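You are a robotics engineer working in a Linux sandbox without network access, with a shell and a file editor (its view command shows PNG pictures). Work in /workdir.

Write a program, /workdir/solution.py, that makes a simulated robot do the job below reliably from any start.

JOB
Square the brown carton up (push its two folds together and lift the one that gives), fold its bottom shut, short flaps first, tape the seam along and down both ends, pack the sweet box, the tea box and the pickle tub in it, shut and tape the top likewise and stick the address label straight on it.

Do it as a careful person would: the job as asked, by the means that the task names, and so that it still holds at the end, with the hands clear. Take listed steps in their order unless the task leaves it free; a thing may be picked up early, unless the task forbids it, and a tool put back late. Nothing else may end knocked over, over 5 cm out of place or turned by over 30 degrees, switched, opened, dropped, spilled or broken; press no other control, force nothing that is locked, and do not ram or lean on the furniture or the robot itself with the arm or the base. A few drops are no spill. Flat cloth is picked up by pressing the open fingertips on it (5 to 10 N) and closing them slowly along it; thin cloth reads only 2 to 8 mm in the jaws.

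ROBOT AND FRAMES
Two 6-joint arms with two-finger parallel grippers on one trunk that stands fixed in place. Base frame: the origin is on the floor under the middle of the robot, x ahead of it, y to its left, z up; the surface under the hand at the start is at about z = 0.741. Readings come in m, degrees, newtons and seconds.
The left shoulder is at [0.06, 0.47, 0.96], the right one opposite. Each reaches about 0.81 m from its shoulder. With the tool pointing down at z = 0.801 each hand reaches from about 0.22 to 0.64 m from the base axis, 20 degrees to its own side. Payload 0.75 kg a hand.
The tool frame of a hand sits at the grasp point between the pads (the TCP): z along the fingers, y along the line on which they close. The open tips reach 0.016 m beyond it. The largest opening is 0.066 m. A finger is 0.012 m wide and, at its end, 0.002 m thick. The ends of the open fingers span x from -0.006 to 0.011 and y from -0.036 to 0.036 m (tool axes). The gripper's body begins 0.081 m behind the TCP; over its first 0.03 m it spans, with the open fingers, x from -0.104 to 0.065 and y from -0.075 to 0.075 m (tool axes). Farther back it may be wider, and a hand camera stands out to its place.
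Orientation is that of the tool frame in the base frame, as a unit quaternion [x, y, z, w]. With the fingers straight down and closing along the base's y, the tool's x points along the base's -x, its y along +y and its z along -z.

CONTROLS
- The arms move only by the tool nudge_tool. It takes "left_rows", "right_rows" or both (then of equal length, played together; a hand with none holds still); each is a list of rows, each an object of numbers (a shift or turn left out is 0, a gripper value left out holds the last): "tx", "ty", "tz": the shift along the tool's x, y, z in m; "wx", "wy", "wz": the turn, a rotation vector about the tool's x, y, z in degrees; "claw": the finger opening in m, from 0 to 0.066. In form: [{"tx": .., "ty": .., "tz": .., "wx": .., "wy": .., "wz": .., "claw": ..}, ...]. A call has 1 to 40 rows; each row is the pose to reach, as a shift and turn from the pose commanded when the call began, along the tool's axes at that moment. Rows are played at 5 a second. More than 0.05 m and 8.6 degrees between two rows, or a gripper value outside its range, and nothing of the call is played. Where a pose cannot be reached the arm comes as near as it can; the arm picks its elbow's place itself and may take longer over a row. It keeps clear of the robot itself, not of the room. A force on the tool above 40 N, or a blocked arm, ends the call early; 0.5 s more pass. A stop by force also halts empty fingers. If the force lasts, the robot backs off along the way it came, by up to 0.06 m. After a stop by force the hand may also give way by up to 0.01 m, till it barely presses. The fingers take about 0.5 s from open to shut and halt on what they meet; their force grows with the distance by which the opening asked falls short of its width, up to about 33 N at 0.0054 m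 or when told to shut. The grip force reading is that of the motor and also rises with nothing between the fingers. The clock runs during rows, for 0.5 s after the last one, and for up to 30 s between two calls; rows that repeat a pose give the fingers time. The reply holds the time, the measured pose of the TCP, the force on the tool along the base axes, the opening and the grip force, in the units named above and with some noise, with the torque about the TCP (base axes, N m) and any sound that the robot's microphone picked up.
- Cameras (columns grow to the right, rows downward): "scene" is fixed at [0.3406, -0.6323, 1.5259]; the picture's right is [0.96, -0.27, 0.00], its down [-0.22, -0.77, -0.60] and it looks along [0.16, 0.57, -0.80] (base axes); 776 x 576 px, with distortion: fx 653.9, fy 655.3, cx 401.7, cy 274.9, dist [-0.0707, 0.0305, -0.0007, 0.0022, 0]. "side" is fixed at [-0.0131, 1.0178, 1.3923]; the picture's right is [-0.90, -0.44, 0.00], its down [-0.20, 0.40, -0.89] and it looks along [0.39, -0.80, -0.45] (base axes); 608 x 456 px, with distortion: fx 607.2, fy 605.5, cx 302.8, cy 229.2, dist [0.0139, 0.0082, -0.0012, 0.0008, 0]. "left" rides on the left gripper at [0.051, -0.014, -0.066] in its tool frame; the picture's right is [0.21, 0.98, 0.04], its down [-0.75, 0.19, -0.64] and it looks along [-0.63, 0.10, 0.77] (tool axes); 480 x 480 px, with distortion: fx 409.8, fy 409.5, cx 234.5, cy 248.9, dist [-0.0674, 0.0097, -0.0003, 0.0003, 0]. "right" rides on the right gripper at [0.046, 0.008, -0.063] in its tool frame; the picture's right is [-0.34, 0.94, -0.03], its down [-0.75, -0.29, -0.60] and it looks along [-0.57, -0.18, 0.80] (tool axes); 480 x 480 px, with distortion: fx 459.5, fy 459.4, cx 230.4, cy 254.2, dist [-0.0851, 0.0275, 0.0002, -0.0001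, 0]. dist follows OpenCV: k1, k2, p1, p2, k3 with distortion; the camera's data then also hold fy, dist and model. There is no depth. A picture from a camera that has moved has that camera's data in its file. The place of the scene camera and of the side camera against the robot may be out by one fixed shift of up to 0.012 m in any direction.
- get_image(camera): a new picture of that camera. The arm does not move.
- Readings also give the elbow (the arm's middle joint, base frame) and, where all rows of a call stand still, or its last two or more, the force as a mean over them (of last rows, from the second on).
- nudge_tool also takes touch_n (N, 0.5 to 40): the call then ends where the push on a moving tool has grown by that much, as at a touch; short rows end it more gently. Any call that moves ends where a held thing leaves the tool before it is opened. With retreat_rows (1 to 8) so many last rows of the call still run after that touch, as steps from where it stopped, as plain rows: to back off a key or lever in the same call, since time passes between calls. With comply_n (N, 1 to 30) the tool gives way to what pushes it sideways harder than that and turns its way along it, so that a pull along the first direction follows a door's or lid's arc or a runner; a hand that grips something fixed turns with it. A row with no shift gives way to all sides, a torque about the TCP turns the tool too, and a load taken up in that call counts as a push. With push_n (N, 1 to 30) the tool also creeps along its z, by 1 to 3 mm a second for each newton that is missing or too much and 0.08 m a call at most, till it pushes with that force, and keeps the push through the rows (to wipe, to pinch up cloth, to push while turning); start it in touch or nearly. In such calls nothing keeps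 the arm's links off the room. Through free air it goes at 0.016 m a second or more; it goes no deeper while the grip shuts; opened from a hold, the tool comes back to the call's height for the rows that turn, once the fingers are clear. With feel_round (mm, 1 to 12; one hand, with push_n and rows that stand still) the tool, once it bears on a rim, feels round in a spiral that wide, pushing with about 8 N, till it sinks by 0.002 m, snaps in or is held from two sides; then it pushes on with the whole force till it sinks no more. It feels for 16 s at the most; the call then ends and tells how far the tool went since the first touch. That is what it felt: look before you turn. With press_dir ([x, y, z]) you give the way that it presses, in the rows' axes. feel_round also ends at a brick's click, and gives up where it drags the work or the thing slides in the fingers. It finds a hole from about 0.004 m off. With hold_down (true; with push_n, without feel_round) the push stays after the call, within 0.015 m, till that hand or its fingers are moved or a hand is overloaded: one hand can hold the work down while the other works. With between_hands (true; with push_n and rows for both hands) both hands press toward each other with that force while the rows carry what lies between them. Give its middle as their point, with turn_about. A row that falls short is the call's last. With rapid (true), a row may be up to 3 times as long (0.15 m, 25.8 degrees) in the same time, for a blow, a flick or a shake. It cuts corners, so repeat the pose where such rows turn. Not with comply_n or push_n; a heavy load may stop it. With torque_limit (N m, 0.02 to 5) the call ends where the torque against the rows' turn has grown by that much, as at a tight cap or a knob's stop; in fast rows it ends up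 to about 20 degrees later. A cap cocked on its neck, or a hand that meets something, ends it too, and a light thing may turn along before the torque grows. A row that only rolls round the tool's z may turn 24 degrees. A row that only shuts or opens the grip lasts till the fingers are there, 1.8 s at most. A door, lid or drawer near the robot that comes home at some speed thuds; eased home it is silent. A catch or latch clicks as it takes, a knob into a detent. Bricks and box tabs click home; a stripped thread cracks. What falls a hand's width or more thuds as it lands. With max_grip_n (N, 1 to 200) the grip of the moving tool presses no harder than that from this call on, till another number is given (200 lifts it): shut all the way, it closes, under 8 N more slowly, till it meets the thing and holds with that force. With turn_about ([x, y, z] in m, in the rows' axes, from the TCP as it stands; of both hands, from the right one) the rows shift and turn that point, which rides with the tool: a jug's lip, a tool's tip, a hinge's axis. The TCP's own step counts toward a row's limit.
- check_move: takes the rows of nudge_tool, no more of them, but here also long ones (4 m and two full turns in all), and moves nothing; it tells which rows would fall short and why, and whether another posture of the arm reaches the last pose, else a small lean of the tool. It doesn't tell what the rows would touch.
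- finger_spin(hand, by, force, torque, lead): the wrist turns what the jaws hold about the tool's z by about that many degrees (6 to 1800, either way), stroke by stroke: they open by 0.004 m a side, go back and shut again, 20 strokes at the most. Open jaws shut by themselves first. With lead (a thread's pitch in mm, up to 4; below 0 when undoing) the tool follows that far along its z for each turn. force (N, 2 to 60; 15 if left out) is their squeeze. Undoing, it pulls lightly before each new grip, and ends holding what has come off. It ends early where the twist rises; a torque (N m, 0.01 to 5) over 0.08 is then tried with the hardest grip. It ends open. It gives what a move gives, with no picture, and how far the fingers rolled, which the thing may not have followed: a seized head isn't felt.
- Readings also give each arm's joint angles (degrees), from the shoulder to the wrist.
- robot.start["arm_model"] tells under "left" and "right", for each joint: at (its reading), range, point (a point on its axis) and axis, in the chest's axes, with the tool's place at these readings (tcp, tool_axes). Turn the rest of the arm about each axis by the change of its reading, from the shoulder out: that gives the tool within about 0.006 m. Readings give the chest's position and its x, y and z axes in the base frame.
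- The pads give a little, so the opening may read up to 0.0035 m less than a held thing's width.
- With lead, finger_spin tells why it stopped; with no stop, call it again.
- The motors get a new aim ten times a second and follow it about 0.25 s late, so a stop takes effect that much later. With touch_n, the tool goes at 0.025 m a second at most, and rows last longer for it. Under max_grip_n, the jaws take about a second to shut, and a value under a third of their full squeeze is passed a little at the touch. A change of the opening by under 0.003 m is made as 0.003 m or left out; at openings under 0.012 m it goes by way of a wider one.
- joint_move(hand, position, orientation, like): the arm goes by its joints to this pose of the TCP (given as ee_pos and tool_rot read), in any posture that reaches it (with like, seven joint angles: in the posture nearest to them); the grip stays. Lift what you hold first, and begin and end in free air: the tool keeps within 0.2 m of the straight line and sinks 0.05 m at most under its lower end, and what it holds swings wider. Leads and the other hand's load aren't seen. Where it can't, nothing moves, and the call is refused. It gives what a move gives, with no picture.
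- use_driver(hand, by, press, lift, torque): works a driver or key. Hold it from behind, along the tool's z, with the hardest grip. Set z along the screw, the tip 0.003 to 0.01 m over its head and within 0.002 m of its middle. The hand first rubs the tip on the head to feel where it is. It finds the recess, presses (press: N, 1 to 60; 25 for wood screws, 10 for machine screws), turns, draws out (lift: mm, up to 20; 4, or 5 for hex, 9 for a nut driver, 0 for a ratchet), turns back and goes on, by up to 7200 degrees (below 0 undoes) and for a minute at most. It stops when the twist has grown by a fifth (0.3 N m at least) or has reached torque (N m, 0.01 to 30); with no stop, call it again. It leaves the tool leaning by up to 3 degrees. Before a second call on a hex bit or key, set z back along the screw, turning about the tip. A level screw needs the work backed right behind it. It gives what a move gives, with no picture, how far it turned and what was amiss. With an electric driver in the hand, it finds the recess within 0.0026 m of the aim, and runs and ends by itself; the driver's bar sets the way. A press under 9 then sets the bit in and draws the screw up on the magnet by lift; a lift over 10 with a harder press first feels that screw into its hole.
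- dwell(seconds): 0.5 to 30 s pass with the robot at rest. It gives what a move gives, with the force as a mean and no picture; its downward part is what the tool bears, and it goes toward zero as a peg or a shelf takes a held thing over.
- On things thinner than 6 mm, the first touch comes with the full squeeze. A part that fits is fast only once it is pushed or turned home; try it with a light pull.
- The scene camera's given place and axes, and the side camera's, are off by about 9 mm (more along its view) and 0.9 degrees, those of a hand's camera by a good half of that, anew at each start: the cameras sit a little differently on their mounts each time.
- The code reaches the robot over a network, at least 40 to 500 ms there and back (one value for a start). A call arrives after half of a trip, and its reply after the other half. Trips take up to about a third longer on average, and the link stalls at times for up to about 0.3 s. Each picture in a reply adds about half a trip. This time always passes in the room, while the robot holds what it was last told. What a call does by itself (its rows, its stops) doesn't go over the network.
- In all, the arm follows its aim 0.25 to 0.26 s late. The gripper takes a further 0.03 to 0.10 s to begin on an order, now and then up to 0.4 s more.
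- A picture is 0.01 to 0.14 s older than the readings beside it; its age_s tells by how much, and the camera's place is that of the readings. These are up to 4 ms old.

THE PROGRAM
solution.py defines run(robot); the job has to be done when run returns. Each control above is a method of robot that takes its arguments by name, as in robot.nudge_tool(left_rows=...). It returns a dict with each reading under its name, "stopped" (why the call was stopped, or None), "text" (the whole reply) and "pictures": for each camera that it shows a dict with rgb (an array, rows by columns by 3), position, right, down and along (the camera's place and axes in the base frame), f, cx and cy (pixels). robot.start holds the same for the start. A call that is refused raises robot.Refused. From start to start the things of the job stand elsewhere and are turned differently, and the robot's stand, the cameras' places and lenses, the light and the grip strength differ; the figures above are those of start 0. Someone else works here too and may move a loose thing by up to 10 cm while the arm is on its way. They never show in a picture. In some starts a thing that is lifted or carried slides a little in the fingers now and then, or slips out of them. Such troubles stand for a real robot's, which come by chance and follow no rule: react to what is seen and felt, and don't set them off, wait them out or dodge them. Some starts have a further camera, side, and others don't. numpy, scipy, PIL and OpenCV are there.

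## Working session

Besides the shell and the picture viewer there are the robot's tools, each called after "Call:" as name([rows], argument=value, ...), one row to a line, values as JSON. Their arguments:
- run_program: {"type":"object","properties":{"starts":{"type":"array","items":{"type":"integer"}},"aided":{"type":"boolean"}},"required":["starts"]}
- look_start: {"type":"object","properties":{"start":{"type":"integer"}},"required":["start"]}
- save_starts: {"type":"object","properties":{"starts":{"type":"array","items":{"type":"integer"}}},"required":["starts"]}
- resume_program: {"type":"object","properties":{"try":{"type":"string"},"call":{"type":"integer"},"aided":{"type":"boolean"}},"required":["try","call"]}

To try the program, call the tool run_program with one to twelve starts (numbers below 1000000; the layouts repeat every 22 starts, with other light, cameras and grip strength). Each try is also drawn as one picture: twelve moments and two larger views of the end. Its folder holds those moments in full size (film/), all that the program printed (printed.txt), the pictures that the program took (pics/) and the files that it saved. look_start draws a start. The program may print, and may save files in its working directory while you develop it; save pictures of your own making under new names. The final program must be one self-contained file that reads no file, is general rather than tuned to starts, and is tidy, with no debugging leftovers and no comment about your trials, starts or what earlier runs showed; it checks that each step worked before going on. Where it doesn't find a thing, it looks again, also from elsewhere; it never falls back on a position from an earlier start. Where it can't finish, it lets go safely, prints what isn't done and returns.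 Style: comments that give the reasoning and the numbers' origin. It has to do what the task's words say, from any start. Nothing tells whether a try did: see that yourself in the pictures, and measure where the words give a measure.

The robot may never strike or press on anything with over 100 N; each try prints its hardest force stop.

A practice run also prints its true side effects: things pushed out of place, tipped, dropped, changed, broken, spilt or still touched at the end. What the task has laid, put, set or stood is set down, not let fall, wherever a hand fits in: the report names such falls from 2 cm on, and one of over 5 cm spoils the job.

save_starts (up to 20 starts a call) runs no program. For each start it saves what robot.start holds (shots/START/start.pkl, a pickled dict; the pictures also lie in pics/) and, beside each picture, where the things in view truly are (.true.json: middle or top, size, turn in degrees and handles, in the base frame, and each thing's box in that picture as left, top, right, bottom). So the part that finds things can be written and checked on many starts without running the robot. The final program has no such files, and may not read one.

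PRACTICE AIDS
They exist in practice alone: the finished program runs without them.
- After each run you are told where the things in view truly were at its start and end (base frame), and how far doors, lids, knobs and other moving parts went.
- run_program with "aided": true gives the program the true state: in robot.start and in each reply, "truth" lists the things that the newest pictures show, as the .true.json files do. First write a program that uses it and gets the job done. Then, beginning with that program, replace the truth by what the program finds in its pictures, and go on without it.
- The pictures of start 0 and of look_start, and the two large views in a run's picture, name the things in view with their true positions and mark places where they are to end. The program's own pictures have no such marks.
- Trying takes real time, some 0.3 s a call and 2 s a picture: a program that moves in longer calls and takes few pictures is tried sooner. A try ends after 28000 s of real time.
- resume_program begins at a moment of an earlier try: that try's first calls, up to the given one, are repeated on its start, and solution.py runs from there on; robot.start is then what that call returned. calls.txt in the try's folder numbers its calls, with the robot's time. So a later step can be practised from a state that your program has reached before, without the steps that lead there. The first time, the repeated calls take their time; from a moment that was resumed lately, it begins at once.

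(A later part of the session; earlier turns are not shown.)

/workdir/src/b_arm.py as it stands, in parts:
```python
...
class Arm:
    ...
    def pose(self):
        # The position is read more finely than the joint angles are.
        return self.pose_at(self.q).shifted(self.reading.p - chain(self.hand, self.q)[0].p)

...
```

Call:
run_program(starts=[2,4,6,7,9,10,12,13], aided=true)

```text
start 2: the program ran to its end; ended at 248 s after 160 calls; force stops 0; side effects: none; picture: runs/069_start2/film.png
truly, at the start (base frame, m): brown carton middle [0.401, -0.193, 0.748], turned -75.0 degrees; sweet box middle [0.331, -0.009, 0.765], turned 146.0 degrees; brown carton inside top [0.358, -0.204, 0.824], turned -75.0 degrees; tea box middle [0.418, 0.049, 0.767], turned -93.0 degrees; pickle tub middle [0.377, 0.201, 0.766], turned 176.0 degrees; address label middle [0.532, 0.028, 0.821], turned -98.0 degrees; label feeder middle [0.558, 0.024, 0.783], turned -98.0 degrees; brown carton left bottom flap middle [0.311, -0.185, 0.754], turned to 0.0 degrees (shut 90.0, open 0.0); brown carton front bottom flap middle [0.315, -0.215, 0.748], turned to 0.0 degrees (shut 90.0, open 0.0); brown carton left wall middle [0.394, -0.163, 0.754], turned to 2.0 degrees (shut 90.0, open 0.0); brown carton back bottom flap middle [0.353, -0.36, 0.757], turned to 0.0 degrees (shut 90.0, open 0.0); brown carton back wall middle [0.439, -0.338, 0.757], turned to 178.0 degrees (shut 90.0, open 0.0); brown carton left top flap middle [0.476, -0.142, 0.754], turned to 0.0 degrees (shut 90.0, open 0.0); brown carton right bottom flap middle [0.365, -0.388, 0.75], turned to -0.0 degrees (shut 90.0, open 0.0); brown carton front top flap middle [0.487, -0.17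, 0.748], turned to 0.0 degrees (shut 90.0, open 0.0); brown carton right wall middle [0.447, -0.367, 0.75], turned to 2.0 degrees (shut 90.0, open 0.0)
truly, at the end (base frame, m): brown carton middle [0.4, -0.19, 0.748], turned -80.0 degrees; sweet box middle [0.505, 0.196, 0.765], turned 149.0 degrees; brown carton inside top [0.356, -0.198, 0.824], turned -80.0 degrees; tea box middle [0.592, 0.282, 0.767], turned -19.0 degrees; pickle tub middle [0.377, 0.201, 0.766], turned 176.0 degrees; address label middle [0.532, 0.028, 0.821], turned -98.0 degrees; brown carton back bottom flap middle [0.338, -0.346, 0.798], turned to 0.4 degrees (shut 90.0, open 0.0); brown carton right bottom flap middle [0.348, -0.379, 0.771], turned to 0.0 degrees (shut 90.0, open 0.0); brown carton back wall middle [0.425, -0.33, 0.798], turned to 161.8 degrees (shut 90.0, open 0.0); brown carton right wall middle [0.431, -0.364, 0.771], turned to 18.2 degrees (shut 90.0, open 0.0); brown carton left bottom flap middle [0.311, -0.171, 0.775], turned to 0.1 degrees (shut 90.0, open 0.0); brown carton front bottom flap middle [0.313, -0.205, 0.748], turned to 0.7 degrees (shut 90.0, open 0.0); brown carton back top flap middle [0.513, -0.315, 0.798], turned to 0.4 degrees (shut 90.0, open 0.0); brown carton left wall middle [0.394, -0.156, 0.775], turned to 18.2 degrees (shut 90.0, open 0.0); brown carton right top flap middle [0.515, -0.349, 0.771], turned to 0.0 degrees (shut 90.0, open 0.0); brown carton left top flap middle [0.478, -0.141, 0.775], turned to 0.2 degrees (shut 90.0, open 0.0)
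truly, parts that move: brown carton left bottom flap turns from 90 (shut) to 0 (open) degrees: 0 at the start, 0 to 0.2 on the way, 0.1 at the end; brown carton front bottom flap turns from 90 (shut) to 0 (open) degrees: 0 at the start, 0 to 0.7 on the way, 0.7 at the end; brown carton left wall turns from 90 (shut) to 0 (open) degrees: 2 at the start, 2 to 60.3 on the way, 18.2 at the end; brown carton back bottom flap turns from 90 (shut) to 0 (open) degrees: 0 at the start, 0 to 0.4 on the way, 0.4 at the end; brown carton back wall turns from 90 (shut) to 0 (open) degrees: 178 at the start, 119.7 to 178 on the way, 161.8 at the end; brown carton left top flap turns from 90 (shut) to 0 (open) degrees: 0 at the start, 0 to 0.2 on the way, 0.2 at the end; brown carton right bottom flap turns from 90 (shut) to 0 (open) degrees: -0 at the start, -0 to -0 on the way, 0 at the end; brown carton front top flap turns from 90 (shut) to 0 (open) degrees: 0 at the start, 0 to 0.2 on the way, 0.2 at the end

start 4: the program ran to its end; ended at 105 s after 63 calls; force stops 0; side effects: none; picture: runs/069_start4/film.png
truly, at the start (base frame, m): brown carton middle [0.538, -0.137, 0.746], turned -122.0 degrees; sweet box middle [0.375, 0.117, 0.762], turned -48.0 degrees; brown carton inside top [0.5, -0.113, 0.823], turned -122.0 degrees; tea box middle [0.613, 0.036, 0.764], turned 155.0 degrees; pickle tub middle [0.493, 0.081, 0.766], turned 138.0 degrees; address label middle [0.533, 0.231, 0.82], turned -112.0 degrees; brown carton back bottom flap middle [0.383, -0.217, 0.755], turned to 0.0 degrees (shut 90.0, open 0.0); brown carton right bottom flap middle [0.37, -0.244, 0.749], turned to -0.0 degrees (shut 90.0, open 0.0); label feeder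 middle [0.557, 0.221, 0.782], turned -112.0 degrees; brown carton front bottom flap middle [0.462, -0.09, 0.746], turned to 0.0 degrees (shut 90.0, open 0.0); brown carton left bottom flap middle [0.482, -0.066, 0.753], turned to 0.0 degrees (shut 90.0, open 0.0); brown carton back wall middle [0.458, -0.264, 0.755], turned to 178.0 degrees (shut 90.0, open 0.0); brown carton right wall middle [0.442, -0.29, 0.749], turned to 2.0 degrees (shut 90.0, open 0.0); brown carton left wall middle [0.554, -0.111, 0.753], turned to 2.0 degrees (shut 90.0, open 0.0); brown carton back top flap middle [0.534, -0.311, 0.755], turned to 0.0 degrees (shut 90.0, open 0.0); brown carton right top flap middle [0.514, -0.334, 0.749], turned to -0.0 degrees (shut 90.0, open 0.0)
truly, at the end (base frame, m): brown carton middle [0.538, -0.137, 0.746], turned -122.0 degrees; sweet box middle [0.375, 0.117, 0.762], turned -48.0 degrees; brown carton inside top [0.5, -0.113, 0.823], turned -122.0 degrees; tea box middle [0.613, 0.036, 0.764], turned 155.0 degrees; pickle tub middle [0.493, 0.081, 0.766], turned 138.0 degrees; address label middle [0.533, 0.231, 0.82], turned -112.0 degrees; roti cloth middle [0.556, 0.504, 0.763], its own corners [[0.562, 0.548, 0.745], [0.587, 0.483, 0.745], [0.492, 0.437, 0.747], [0.517, 0.551, 0.775]], 17% lying open; brown carton right wall middle [0.442, -0.29, 0.749], turned to 2.0 degrees (shut 90.0, open 0.0); brown carton right top flap middle [0.514, -0.334, 0.749], turned to -0.0 degrees (shut 90.0, open 0.0); brown carton right bottom flap middle [0.37, -0.244, 0.749], turned to -0.0 degrees (shut 90.0, open 0.0); red tape gun middle [0.598, -0.529, 0.773], turned 48.0 degrees; brown carton back wall middle [0.458, -0.264, 0.755], turned to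 178.0 degrees (shut 90.0, open 0.0); brown carton back top flap middle [0.534, -0.311, 0.755], turned to 0.0 degrees (shut 90.0, open 0.0); brown carton back bottom flap middle [0.383, -0.217, 0.755], turned to 0.0 degrees (shut 90.0, open 0.0)
truly, parts that move: brown carton back bottom flap turns from 90 (shut) to 0 (open) degrees: 0 at the start, 0 to 0 on the way, 0 at the end; brown carton right bottom flap turns from 90 (shut) to 0 (open) degrees: -0 at the start, -0 to -0 on the way, -0 at the end; brown carton front bottom flap turns from 90 (shut) to 0 (open) degrees: 0 at the start, 0 to 0 on the way, 0 at the end; brown carton left bottom flap turns from 90 (shut) to 0 (open) degrees: 0 at the start, 0 to 0 on the way, 0 at the end; brown carton back wall turns from 90 (shut) to 0 (open) degrees: 178 at the start, 178 to 178 on the way, 178 at the end; brown carton right wall turns from 90 (shut) to 0 (open) degrees: 2 at the start, 2 to 2 on the way, 2 at the end; brown carton left wall turns from 90 (shut) to 0 (open) degrees: 2 at the start, 2 to 2 on the way, 2 at the end; brown carton back top flap turns from 90 (shut) to 0 (open) degrees: 0 at the start, 0 to 0 on the way, 0 at the end

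start 6: the program ran to its end; ended at 1078 s after 655 calls; force stops 0; side effects: none; picture: runs/069_start6/film.png
truly, at the start (base frame, m): brown carton middle [0.528, -0.147, 0.746], turned -73.0 degrees; sweet box middle [0.396, 0.002, 0.763], turned 3.0 degrees; brown carton inside top [0.485, -0.16, 0.823], turned -73.0 degrees; tea box middle [0.412, 0.262, 0.765], turned -173.0 degrees; pickle tub middle [0.303, 0.136, 0.767], turned -161.0 degrees; address label middle [0.582, 0.144, 0.82], turned -110.0 degrees; brown carton left bottom flap middle [0.438, -0.143, 0.753], turned to 0.0 degrees (shut 90.0, open 0.0); brown carton front bottom flap middle [0.443, -0.173, 0.746], turned to 0.0 degrees (shut 90.0, open 0.0); brown carton left wall middle [0.519, -0.118, 0.753], turned to 2.0 degrees (shut 90.0, open 0.0); brown carton back bottom flap middle [0.487, -0.316, 0.755], turned to 0.0 degrees (shut 90.0, open 0.0); label feeder middle [0.606, 0.135, 0.782], turned -110.0 degrees; brown carton right bottom flap middle [0.499, -0.344, 0.749], turned to -0.0 degrees (shut 90.0, open 0.0); brown carton back wall middle [0.571, -0.29, 0.755], turned to 178.0 degrees (shut 90.0, open 0.0); brown carton left top flap middle [0.6, -0.093, 0.753], turned to 0.0 degrees (shut 90.0, open 0.0); brown carton front top flap middle [0.613, -0.121, 0.746], turned to 0.0 degrees (shut 90.0, open 0.0); brown carton right wall middle [0.58, -0.319, 0.749], turned to 2.0 degrees (shut 90.0, open 0.0)
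truly, at the end (base frame, m): brown carton middle [0.384, -0.096, 0.797], turned 155.0 degrees; sweet box middle [0.478, -0.063, 0.77], turned -113.0 degrees; brown carton inside top [0.416, -0.026, 0.752], turned 155.0 degrees; tea box middle [0.343, -0.006, 0.772], turned 65.0 degrees; pickle tub middle [0.404, -0.052, 0.77], turned -161.0 degrees; address label middle [0.43, 0.004, 0.85], turned -113.0 degrees; roti cloth middle [0.409, 0.44, 0.763], its own corners [[0.406, 0.484, 0.745], [0.443, 0.425, 0.745], [0.359, 0.362, 0.747], [0.361, 0.479, 0.775]], 17% lying open
truly, parts that move: brown carton left bottom flap turns from 90 (shut) to 0 (open) degrees: 0 at the start, 0 to 116.7 on the way, 89.7 at the end; brown carton front bottom flap turns from 90 (shut) to 0 (open) degrees: 0 at the start, -1.3 to 90.4 on the way, 90 at the end; brown carton left wall turns from 90 (shut) to 0 (open) degrees: 2 at the start, 2 to 135 on the way, 88.3 at the end; brown carton back bottom flap turns from 90 (shut) to 0 (open) degrees: 0 at the start, -23.2 to 90.6 on the way, 90 at the end; brown carton right bottom flap turns from 90 (shut) to 0 (open) degrees: -0 at the start, -0 to 102.7 on the way, 89.7 at the end; brown carton back wall turns from 90 (shut) to 0 (open) degrees: 178 at the start, 45 to 178 on the way, 91.7 at the end; brown carton left top flap turns from 90 (shut) to 0 (open) degrees: 0 at the start, -2.4 to 102.7 on the way, 90 at the end; brown carton front top flap turns from 90 (shut) to 0 (open) degrees: 0 at the start, -89.2 to 90.4 on the way, 90.2 at the end

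start 7: the program ran to its end; ended at 335 s after 208 calls; force stops 1, the hardest at 40 N; side effects: parcel back bottom is still touched; parcel right bottom is still touched; parcel front bottom is still touched; picture: runs/069_start7/film.png
truly, at the start (base frame, m): brown carton middle [0.36, -0.242, 0.747], turned -69.0 degrees; sweet box middle [0.501, -0.094, 0.763], turned 16.0 degrees; brown carton inside top [0.318, -0.257, 0.823], turned -69.0 degrees; tea box middle [0.351, 0.102, 0.765], turned -169.0 degrees; pickle tub middle [0.323, 0.021, 0.767], turned -96.0 degrees; address label middle [0.506, 0.092, 0.82], turned -59.0 degrees; brown carton back wall middle [0.414, -0.382, 0.756], turned to 178.0 degrees (shut 90.0, open 0.0); brown carton back top flap middle [0.497, -0.35, 0.756], turned to 0.0 degrees (shut 90.0, open 0.0); label feeder middle [0.529, 0.106, 0.782], turned -59.0 degrees; brown carton right wall middle [0.424, -0.41, 0.749], turned to 2.0 degrees (shut 90.0, open 0.0); brown carton left top flap middle [0.429, -0.183, 0.753], turned to 0.0 degrees (shut 90.0, open 0.0); brown carton right top flap middle [0.504, -0.379, 0.749], turned to -0.0 degrees (shut 90.0, open 0.0); brown carton left wall middle [0.349, -0.213, 0.753], turned to 2.0 degrees (shut 90.0, open 0.0); brown carton back bottom flap middle [0.331, -0.413, 0.756], turned to 0.0 degrees (shut 90.0, open 0.0); brown carton right bottom flap middle [0.345, -0.44, 0.749], turned to -0.0 degrees (shut 90.0, open 0.0); brown carton front top flap middle [0.443, -0.21, 0.747], turned to 0.0 degrees (shut 90.0, open 0.0)
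truly, at the end (base frame, m): brown carton middle [0.423, 0.039, 0.872], turned -93.0 degrees; sweet box middle [0.61, 0.409, 0.763], turned 173.0 degrees; brown carton inside top [0.5, 0.036, 0.915], turned -93.0 degrees; tea box middle [0.442, 0.245, 0.765], turned -30.0 degrees; pickle tub middle [0.273, 0.395, 0.767], turned -139.0 degrees; address label middle [0.506, 0.092, 0.82], turned -59.0 degrees; brown carton back bottom flap middle [0.446, -0.11, 0.96], turned to 0.6 degrees (shut 90.0, open 0.0); brown carton right bottom flap middle [0.427, -0.141, 0.957], turned to -1.8 degrees (shut 90.0, open 0.0); brown carton front bottom flap middle [0.427, 0.039, 0.96], turned to 4.1 degrees (shut 90.0, open 0.0); brown carton back wall middle [0.445, -0.11, 0.871], turned to 170.5 degrees (shut 90.0, open 0.0); brown carton right wall middle [0.427, -0.141, 0.872], turned to 9.5 degrees (shut 90.0, open 0.0); brown carton left bottom flap middle [0.444, 0.07, 0.956], turned to -3.2 degrees (shut 90.0, open 0.0); brown carton left wall middle [0.44, 0.07, 0.872], turned to 9.5 degrees (shut 90.0, open 0.0); brown carton right top flap middle [0.424, -0.141, 0.787], turned to -2.8 degrees (shut 90.0, open 0.0); brown carton back top flap middle [0.441, -0.11, 0.783], turned to 3.7 degrees (shut 90.0, open 0.0); brown carton front top flap middle [0.42, 0.039, 0.783], turned to -1.0 degrees (shut 90.0, open 0.0)
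truly, parts that move: brown carton back wall turns from 90 (shut) to 0 (open) degrees: 178 at the start, 119.4 to 178 on the way, 170.5 at the end; brown carton back top flap turns from 90 (shut) to 0 (open) degrees: 0 at the start, -1 to 3.8 on the way, 3.7 at the end; brown carton right wall turns from 90 (shut) to 0 (open) degrees: 2 at the start, 2 to 60.6 on the way, 9.5 at the end; brown carton left top flap turns from 90 (shut) to 0 (open) degrees: 0 at the start, -1.4 to 0 on the way, -1 at the end; brown carton right top flap turns from 90 (shut) to 0 (open) degrees: -0 at the start, -2.8 to 1.3 on the way, -2.8 at the end; brown carton left wall turns from 90 (shut) to 0 (open) degrees: 2 at the start, 2 to 60.6 on the way, 9.5 at the end; brown carton back bottom flap turns from 90 (shut) to 0 (open) degrees: 0 at the start, -21.8 to 0.6 on the way, 0.6 at the end; brown carton right bottom flap turns from 90 (shut) to 0 (open) degrees: -0 at the start, -1.8 to -0 on the way, -1.8 at the end

start 9: the program ran to its end; ended at 360 s after 204 calls; force stops 0; side effects: parcel back bottom is still touched; picture: runs/069_start9/film.png
truly, at the start (base frame, m): brown carton middle [0.508, -0.109, 0.735], turned -87.0 degrees; sweet box middle [0.395, 0.14, 0.751], turned 94.0 degrees; brown carton inside top [0.464, -0.111, 0.811], turned -87.0 degrees; tea box middle [0.48, 0.126, 0.753], turned 64.0 degrees; pickle tub middle [0.46, 0.28, 0.755], turned -17.0 degrees; address label middle [0.644, 0.199, 0.808], turned -82.0 degrees; brown carton left bottom flap middle [0.422, -0.084, 0.741], turned to 0.0 degrees (shut 90.0, open 0.0); label feeder middle [0.669, 0.202, 0.77], turned -82.0 degrees; brown carton front bottom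 flap middle [0.42, -0.114, 0.735], turned to 0.0 degrees (shut 90.0, open 0.0); brown carton left wall middle [0.507, -0.079, 0.741], turned to 2.0 degrees (shut 90.0, open 0.0); brown carton back bottom flap middle [0.428, -0.264, 0.744], turned to 0.0 degrees (shut 90.0, open 0.0); roti cloth middle [0.527, 0.499, 0.752], its own corners [[0.529, 0.542, 0.734], [0.559, 0.48, 0.734], [0.469, 0.426, 0.736], [0.484, 0.542, 0.764]], 17% lying open; brown carton left top flap middle [0.592, -0.074, 0.741], turned to 0.0 degrees (shut 90.0, open 0.0); brown carton right bottom flap middle [0.433, -0.293, 0.737], turned to -0.0 degrees (shut 90.0, open 0.0); brown carton front top flap middle [0.597, -0.104, 0.735], turned to 0.0 degrees (shut 90.0, open 0.0); brown carton back wall middle [0.517, -0.259, 0.744], turned to 178.0 degrees (shut 90.0, open 0.0)
truly, at the end (base frame, m): brown carton middle [0.537, 0.067, 0.86], turned -101.0 degrees; sweet box middle [0.377, 0.679, 0.751], turned 69.0 degrees; brown carton inside top [0.608, 0.053, 0.911], turned -101.0 degrees; tea box middle [0.545, 0.703, 0.753], turned -154.0 degrees; pickle tub middle [0.46, 0.28, 0.755], turned -17.0 degrees; address label middle [0.644, 0.199, 0.808], turned -82.0 degrees; brown carton back bottom flap middle [0.549, -0.082, 0.951], turned to -4.5 degrees (shut 90.0, open 0.0); brown carton right bottom flap middle [0.515, -0.11, 0.945], turned to -0.8 degrees (shut 90.0, open 0.0); brown carton back wall middle [0.554, -0.083, 0.863], turned to 163.8 degrees (shut 90.0, open 0.0); brown carton right wall middle [0.523, -0.111, 0.86], turned to 16.2 degrees (shut 90.0, open 0.0); brown carton front bottom flap middle [0.529, 0.068, 0.948], turned to 0.3 degrees (shut 90.0, open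 0.0); brown carton left bottom flap middle [0.56, 0.096, 0.947], turned to 0.1 degrees (shut 90.0, open 0.0); brown carton back top flap middle [0.562, -0.084, 0.774], turned to -1.0 degrees (shut 90.0, open 0.0); brown carton right top flap middle [0.532, -0.111, 0.776], turned to 1.3 degrees (shut 90.0, open 0.0); brown carton left wall middle [0.567, 0.096, 0.862], turned to 16.2 degrees (shut 90.0, open 0.0); brown carton front top flap middle [0.545, 0.066, 0.771], turned to 1.3 degrees (shut 90.0, open 0.0)
truly, parts that move: brown carton left bottom flap turns from 90 (shut) to 0 (open) degrees: 0 at the start, 0 to 0.8 on the way, 0.1 at the end; brown carton front bottom flap turns from 90 (shut) to 0 (open) degrees: 0 at the start, -0.1 to 0.3 on the way, 0.3 at the end; brown carton left wall turns from 90 (shut) to 0 (open) degrees: 2 at the start, 2 to 56.6 on the way, 16.2 at the end; brown carton back bottom flap turns from 90 (shut) to 0 (open) degrees: 0 at the start, -22.1 to 0 on the way, -4.5 at the end; brown carton left top flap turns from 90 (shut) to 0 (open) degrees: 0 at the start, -1.4 to 0 on the way, -1 at the end; brown carton right bottom flap turns from 90 (shut) to 0 (open) degrees: -0 at the start, -0.8 to -0 on the way, -0.8 at the end; brown carton front top flap turns from 90 (shut) to 0 (open) degrees: 0 at the start, 0 to 2.2 on the way, 1.3 at the end; brown carton back wall turns from 90 (shut) to 0 (open) degrees: 178 at the start, 123.5 to 178 on the way, 163.8 at the end

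start 10: the program ran to its end; ended at 1064 s after 634 calls; force stops 0; side effects: none; picture: runs/069_start10/film.png
truly, at the start (base frame, m): brown carton middle [0.44, -0.124, 0.75], turned -70.0 degrees; sweet box middle [0.347, 0.195, 0.767], turned 82.0 degrees; brown carton inside top [0.398, -0.139, 0.826], turned -70.0 degrees; tea box middle [0.506, 0.201, 0.769], turned -98.0 degrees; pickle tub middle [0.495, 0.109, 0.769], turned -91.0 degrees; address label middle [0.652, 0.166, 0.823], turned -78.0 degrees; brown carton left bottom flap middle [0.35, -0.125, 0.756], turned to 0.0 degrees (shut 90.0, open 0.0); brown carton front bottom flap middle [0.356, -0.154, 0.75], turned to 0.0 degrees (shut 90.0, open 0.0); brown carton left wall middle [0.43, -0.096, 0.756], turned to 2.0 degrees (shut 90.0, open 0.0); brown carton back bottom flap middle [0.407, -0.295, 0.759], turned to 0.0 degrees (shut 90.0, open 0.0); roti cloth middle [0.454, 0.511, 0.767], its own corners [[0.451, 0.555, 0.749], [0.489, 0.497, 0.749], [0.406, 0.432, 0.751], [0.406, 0.549, 0.779]], 17% lying open; brown carton left top flap middle [0.51, -0.067, 0.756], turned to 0.0 degrees (shut 90.0, open 0.0); brown carton back wall middle [0.491, -0.265, 0.759], turned to 178.0 degrees (shut 90.0, open 0.0); brown carton front top flap middle [0.524, -0.094, 0.75], turned to 0.0 degrees (shut 90.0, open 0.0); brown carton right bottom flap middle [0.421, -0.322, 0.752], turned to -0.0 degrees (shut 90.0, open 0.0); brown carton right wall middle [0.501, -0.293, 0.752], turned to 2.0 degrees (shut 90.0, open 0.0)
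truly, at the end (base frame, m): brown carton middle [0.445, -0.104, 0.8], turned 149.0 degrees; sweet box middle [0.537, -0.086, 0.774], turned 65.0 degrees; brown carton inside top [0.484, -0.038, 0.756], turned 149.0 degrees; tea box middle [0.406, -0.021, 0.776], turned 58.0 degrees; pickle tub middle [0.466, -0.069, 0.773], turned -117.0 degrees; address label middle [0.504, -0.013, 0.853], turned -121.0 degrees; red tape gun middle [0.655, -0.408, 0.777], turned 67.0 degrees; brown carton left top flap middle [0.541, -0.073, 0.847], turned to 90.0 degrees (shut 90.0, open 0.0); brown carton front top flap middle [0.464, -0.071, 0.851], turned to 90.2 degrees (shut 90.0, open 0.0); brown carton left wall middle [0.574, -0.092, 0.8], turned to 88.4 degrees (shut 90.0, open 0.0); roti cloth middle [0.454, 0.511, 0.767], its own corners [[0.451, 0.555, 0.749], [0.489, 0.497, 0.749], [0.406, 0.432, 0.751], [0.406, 0.549, 0.779]], 17% lying open; brown carton left bottom flap middle [0.541, -0.073, 0.753], turned to 89.7 degrees (shut 90.0, open 0.0); brown carton front bottom flap middle [0.464, -0.071, 0.75], turned to 90.0 degrees (shut 90.0, open 0.0)
truly, parts that move: brown carton left bottom flap turns from 90 (shut) to 0 (open) degrees: 0 at the start, 0 to 99.8 on the way, 89.7 at the end; brown carton front bottom flap turns from 90 (shut) to 0 (open) degrees: 0 at the start, -4 to 90.4 on the way, 90 at the end; brown carton left wall turns from 90 (shut) to 0 (open) degrees: 2 at the start, 2 to 135 on the way, 88.4 at the end; brown carton back bottom flap turns from 90 (shut) to 0 (open) degrees: 0 at the start, -23.6 to 90.4 on the way, 90 at the end; brown carton left top flap turns from 90 (shut) to 0 (open) degrees: 0 at the start, -2.1 to 105.5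 on the way, 90 at the end; brown carton back wall turns from 90 (shut) to 0 (open) degrees: 178 at the start, 45 to 178 on the way, 91.6 at the end; brown carton front top flap turns from 90 (shut) to 0 (open) degrees: 0 at the start, -90.1 to 90.4 on the way, 90.2 at the end; brown carton right bottom flap turns from 90 (shut) to 0 (open) degrees: -0 at the start, -0 to 99.3 on the way, 89.7 at the end

start 12: the program ran to its end; ended at 427 s after 212 calls; force stops 0; side effects: parcel back bottom is still touched; picture: runs/069_start12/film.png
truly, at the start (base frame, m): brown carton middle [0.521, -0.136, 0.739], turned -100.0 degrees; sweet box middle [0.503, 0.224, 0.755], turned 170.0 degrees; brown carton inside top [0.477, -0.128, 0.816], turned -100.0 degrees; tea box middle [0.677, 0.255, 0.757], turned -166.0 degrees; pickle tub middle [0.443, 0.086, 0.758], turned -101.0 degrees; address label middle [0.617, 0.14, 0.813], turned -81.0 degrees; brown carton front bottom flap middle [0.434, -0.121, 0.739], turned to 0.0 degrees (shut 90.0, open 0.0); brown carton left bottom flap middle [0.443, -0.092, 0.746], turned to 0.0 degrees (shut 90.0, open 0.0); brown carton back bottom flap middle [0.409, -0.269, 0.748], turned to 0.0 degrees (shut 90.0, open 0.0); brown carton right bottom flap middle [0.407, -0.299, 0.742], turned to -0.0 degrees (shut 90.0, open 0.0); brown carton left wall middle [0.526, -0.106, 0.746], turned to 2.0 degrees (shut 90.0, open 0.0); brown carton back wall middle [0.496, -0.284, 0.748], turned to 178.0 degrees (shut 90.0, open 0.0); brown carton right wall middle [0.491, -0.314, 0.742], turned to 2.0 degrees (shut 90.0, open 0.0); roti cloth middle [0.558, 0.517, 0.756], its own corners [[0.564, 0.561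, 0.738], [0.588, 0.496, 0.738], [0.494, 0.45, 0.74], [0.518, 0.564, 0.768]], 17% lying open; brown carton left top flap middle [0.61, -0.121, 0.746], turned to 0.0 degrees (shut 90.0, open 0.0); brown carton front top flap middle [0.609, -0.151, 0.739], turned to 0.0 degrees (shut 90.0, open 0.0)
truly, at the end (base frame, m): brown carton middle [0.471, 0.08, 0.866], turned -100.0 degrees; sweet box middle [0.554, 0.342, 0.755], turned 165.0 degrees; brown carton inside top [0.547, 0.068, 0.909], turned -100.0 degrees; tea box middle [0.404, 0.372, 0.757], turned -160.0 degrees; pickle tub middle [0.392, 0.53, 0.758], turned -20.0 degrees; address label middle [0.617, 0.14, 0.813], turned -81.0 degrees; brown carton back bottom flap middle [0.529, -0.06, 0.953], turned to 1.5 degrees (shut 90.0, open 0.0); brown carton right bottom flap middle [0.482, -0.094, 0.95], turned to -0.1 degrees (shut 90.0, open 0.0); brown carton back wall middle [0.528, -0.06, 0.864], turned to 149.4 degrees (shut 90.0, open 0.0); brown carton right wall middle [0.48, -0.094, 0.865], turned to 30.6 degrees (shut 90.0, open 0.0); brown carton front bottom flap middle [0.474, 0.08, 0.955], turned to 1.5 degrees (shut 90.0, open 0.0); brown carton left bottom flap middle [0.521, 0.114, 0.95], turned to -1.0 degrees (shut 90.0, open 0.0); brown carton back top flap middle [0.526, -0.06, 0.775], turned to 0.5 degrees (shut 90.0, open 0.0); brown carton right top flap middle [0.479, -0.093, 0.78], turned to 1.0 degrees (shut 90.0, open 0.0); brown carton left wall middle [0.519, 0.114, 0.865], turned to 30.6 degrees (shut 90.0, open 0.0); brown carton front top flap middle [0.469, 0.081, 0.777], turned to 0.9 degrees (shut 90.0, open 0.0)
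truly, parts that move: brown carton front bottom flap turns from 90 (shut) to 0 (open) degrees: 0 at the start, 0 to 3.2 on the way, 1.5 at the end; brown carton left bottom flap turns from 90 (shut) to 0 (open) degrees: 0 at the start, -2.2 to 0.5 on the way, -1 at the end; brown carton back bottom flap turns from 90 (shut) to 0 (open) degrees: 0 at the start, -21.7 to 4.7 on the way, 1.5 at the end; brown carton right bottom flap turns from 90 (shut) to 0 (open) degrees: -0 at the start, -0.1 to -0 on the way, -0.1 at the end; brown carton left wall turns from 90 (shut) to 0 (open) degrees: 2 at the start, 2 to 74.9 on the way, 30.6 at the end; brown carton back wall turns from 90 (shut) to 0 (open) degrees: 178 at the start, 105.1 to 178 on the way, 149.4 at the end; brown carton right wall turns from 90 (shut) to 0 (open) degrees: 2 at the start, 2 to 74.9 on the way, 30.6 at the end; brown carton left top flap turns from 90 (shut) to 0 (open) degrees: 0 at the start, -1.4 to 0 on the way, -1.3 at the end

start 13: the program ran to its end; ended at 358 s after 216 calls; force stops 0; side effects: parcel back bottom is still touched; picture: runs/069_start13/film.png
truly, at the start (base frame, m): brown carton middle [0.505, -0.108, 0.742], turned -94.0 degrees; sweet box middle [0.43, 0.238, 0.759], turned 173.0 degrees; brown carton inside top [0.461, -0.105, 0.819], turned -94.0 degrees; tea box middle [0.557, 0.237, 0.761], turned 132.0 degrees; pickle tub middle [0.412, 0.088, 0.762], turned -8.0 degrees; address label middle [0.638, 0.138, 0.816], turned -94.0 degrees; brown carton left bottom flap middle [0.423, -0.072, 0.749], turned to 0.0 degrees (shut 90.0, open 0.0); brown carton front bottom flap middle [0.416, -0.102, 0.742], turned to 0.0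 degrees (shut 90.0, open 0.0); brown carton back bottom flap middle [0.406, -0.251, 0.751], turned to 0.0 degrees (shut 90.0, open 0.0); brown carton left wall middle [0.507, -0.078, 0.749], turned to 2.0 degrees (shut 90.0, open 0.0); brown carton right bottom flap middle [0.407, -0.282, 0.745], turned to -0.0 degrees (shut 90.0, open 0.0); brown carton back wall middle [0.494, -0.258, 0.751], turned to 178.0 degrees (shut 90.0, open 0.0); brown carton right wall middle [0.492, -0.288, 0.745], turned to 2.0 degrees (shut 90.0, open 0.0); brown carton left top flap middle [0.592, -0.084, 0.749], turned to 0.0 degrees (shut 90.0, open 0.0); brown carton front top flap middle [0.594, -0.115, 0.742], turned to 0.0 degrees (shut 90.0, open 0.0); brown carton back top flap middle [0.583, -0.264, 0.751], turned to 0.0 degrees (shut 90.0, open 0.0)
truly, at the end (base frame, m): brown carton middle [0.392, -0.042, 0.872], turned -100.0 degrees; sweet box middle [0.45, 0.349, 0.759], turned -162.0 degrees; brown carton inside top [0.468, -0.054, 0.916], turned -100.0 degrees; tea box middle [0.594, 0.288, 0.761], turned 161.0 degrees; pickle tub middle [0.421, 0.508, 0.762], turned -10.0 degrees; address label middle [0.638, 0.138, 0.816], turned -94.0 degrees; brown carton back bottom flap middle [0.541, -0.079, 0.961], turned to 0.1 degrees (shut 90.0, open 0.0); brown carton back wall middle [0.54, -0.084, 0.872], turned to 95.5 degrees (shut 90.0, open 0.0); brown carton right bottom flap middle [0.448, -0.163, 0.963], turned to 0.0 degrees (shut 90.0, open 0.0); brown carton left bottom flap middle [0.487, 0.046, 0.951], turned to 0.3 degrees (shut 90.0, open 0.0); brown carton front bottom flap middle [0.393, -0.038, 0.961], turned to 0.0 degrees (shut 90.0, open 0.0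); brown carton right wall middle [0.447, -0.168, 0.878], turned to 84.5 degrees (shut 90.0, open 0.0); brown carton left wall middle [0.486, 0.042, 0.867], turned to 84.5 degrees (shut 90.0, open 0.0); brown carton back top flap middle [0.538, -0.088, 0.783], turned to 1.0 degrees (shut 90.0, open 0.0); brown carton right top flap middle [0.446, -0.171, 0.793], turned to 1.2 degrees (shut 90.0, open 0.0); brown carton left top flap middle [0.485, 0.038, 0.782], turned to -1.0 degrees (shut 90.0, open 0.0)
truly, parts that move: brown carton left bottom flap turns from 90 (shut) to 0 (open) degrees: 0 at the start, 0 to 1.1 on the way, 0.3 at the end; brown carton front bottom flap turns from 90 (shut) to 0 (open) degrees: 0 at the start, -0.1 to 0.1 on the way, 0 at the end; brown carton back bottom flap turns from 90 (shut) to 0 (open) degrees: 0 at the start, -22.9 to 2 on the way, 0.1 at the end; brown carton left wall turns from 90 (shut) to 0 (open) degrees: 2 at the start, 2 to 135 on the way, 84.5 at the end; brown carton right bottom flap turns from 90 (shut) to 0 (open) degrees: -0 at the start, -0 to -0 on the way, 0 at the end; brown carton back wall turns from 90 (shut) to 0 (open) degrees: 178 at the start, 45 to 178 on the way, 95.5 at the end; brown carton right wall turns from 90 (shut) to 0 (open) degrees: 2 at the start, 2 to 135 on the way, 84.5 at the end; brown carton left top flap turns from 90 (shut) to 0 (open) degrees: 0 at the start, -2.3 to 0 on the way, -1 at the end
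```

```bash
cd /workdir && cat > sm.sh <<'E'
# sh sm.sh RUN [n]: summary: notable lines + last n lines of failed starts
for d in $(ls -d runs/$1* | sort -V); do echo "# $d $(grep '^--' $d/log.txt | tail -1)"; grep "^PRINT\|^WHY\|^EXC\|snap, \|stopped\|thud\|crack\|False" $d/log.txt | sed 's/; the commanded pose.*//; s/(the readings are from after the stop)//' | cut -c1-${2:-230}; done
E
sh sm.sh 069
```

```text
# runs/069_start2 -- squaring it up
WHY no free way for the right arm
WHY right opt19 f1 gap 0.014 to trunk at 0/21 p=[277,-361,800]
EXC 160 NoRoom('no free way for the right arm') square>begin_why>begin>go>route | ['way, hold = body.begin(raising(bench.carton, spot))'] 
# runs/069_start4 -- planning where to work
EXC 63 Failed('there is no room on the table to fill the carton') prepare>make>find | ['self.plan.make()'] 
# runs/069_start6 -- tidying up
TEXT 566 ['heard: snap, rip']
TEXT 578 ['heard: rip, snap, rip']
# runs/069_start7 -- squaring it up
TEXT 208 ['stopped in row 24 (left hand): the force on the tool passed its limit at 40 N 
EXC 208 Failed('a flap does not fold') square><genexpr>>crease>fold | ["raise Failed('a flap does not fold')"] 
# runs/069_start9 -- squaring it up
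EXC 204 Failed('the carton is not to be seen as it should be') square>watch | ['bench.watch([left], corners=(58, 90))'] 
# runs/069_start10 -- tidying up
WHY the right arm finds no room for its move
WHY right opt8 f1 reach 4/23 p=[615,-151,1122] q=[23,43,22,-157,-76,158]
PRINT 263 the right arm finds no room for its move
WHY the right arm finds no room for its move
WHY right opt8 f1 reach 4/23 p=[609,-156,1127] q=[23,39,28,-157,-74,157]
PRINT 286 the right arm finds no room for its move
TEXT 547 ['heard: snap, rip']
TEXT 559 ['heard: snap, rip']
WHY the right arm finds no room for its move
WHY right opt20 f1 reach 6/9 p=[682,-513,779] q=None
EXC 621 NoRoom('the right arm finds no room for its move') tidy_up>persist><lambda>>shift_gun>begin_why>begin>choose | ['way, = body.begin(shifting_gun(gun.pose, gun.pose @ change))'] 
# runs/069_start12 -- squaring it up
TEXT 194 ['stopped in row 22 (right hand): the arm was blocked
EXC 212 Failed('the carton is not to be seen as it should be') square>watch | ['bench.watch([left], corners=(58, 90))'] 
# runs/069_start13 -- squaring it up
confirm #66 sweet box False
TEXT 79 ['stopped in row 6 (left hand): the held thing left the tool
PRINT 79 the sweet box slipped out of the hand; trying again
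EXC 216 Failed('the carton is not to be seen as it should be') square>watch | ['bench.watch([left], corners=(58, 90))'] 
```

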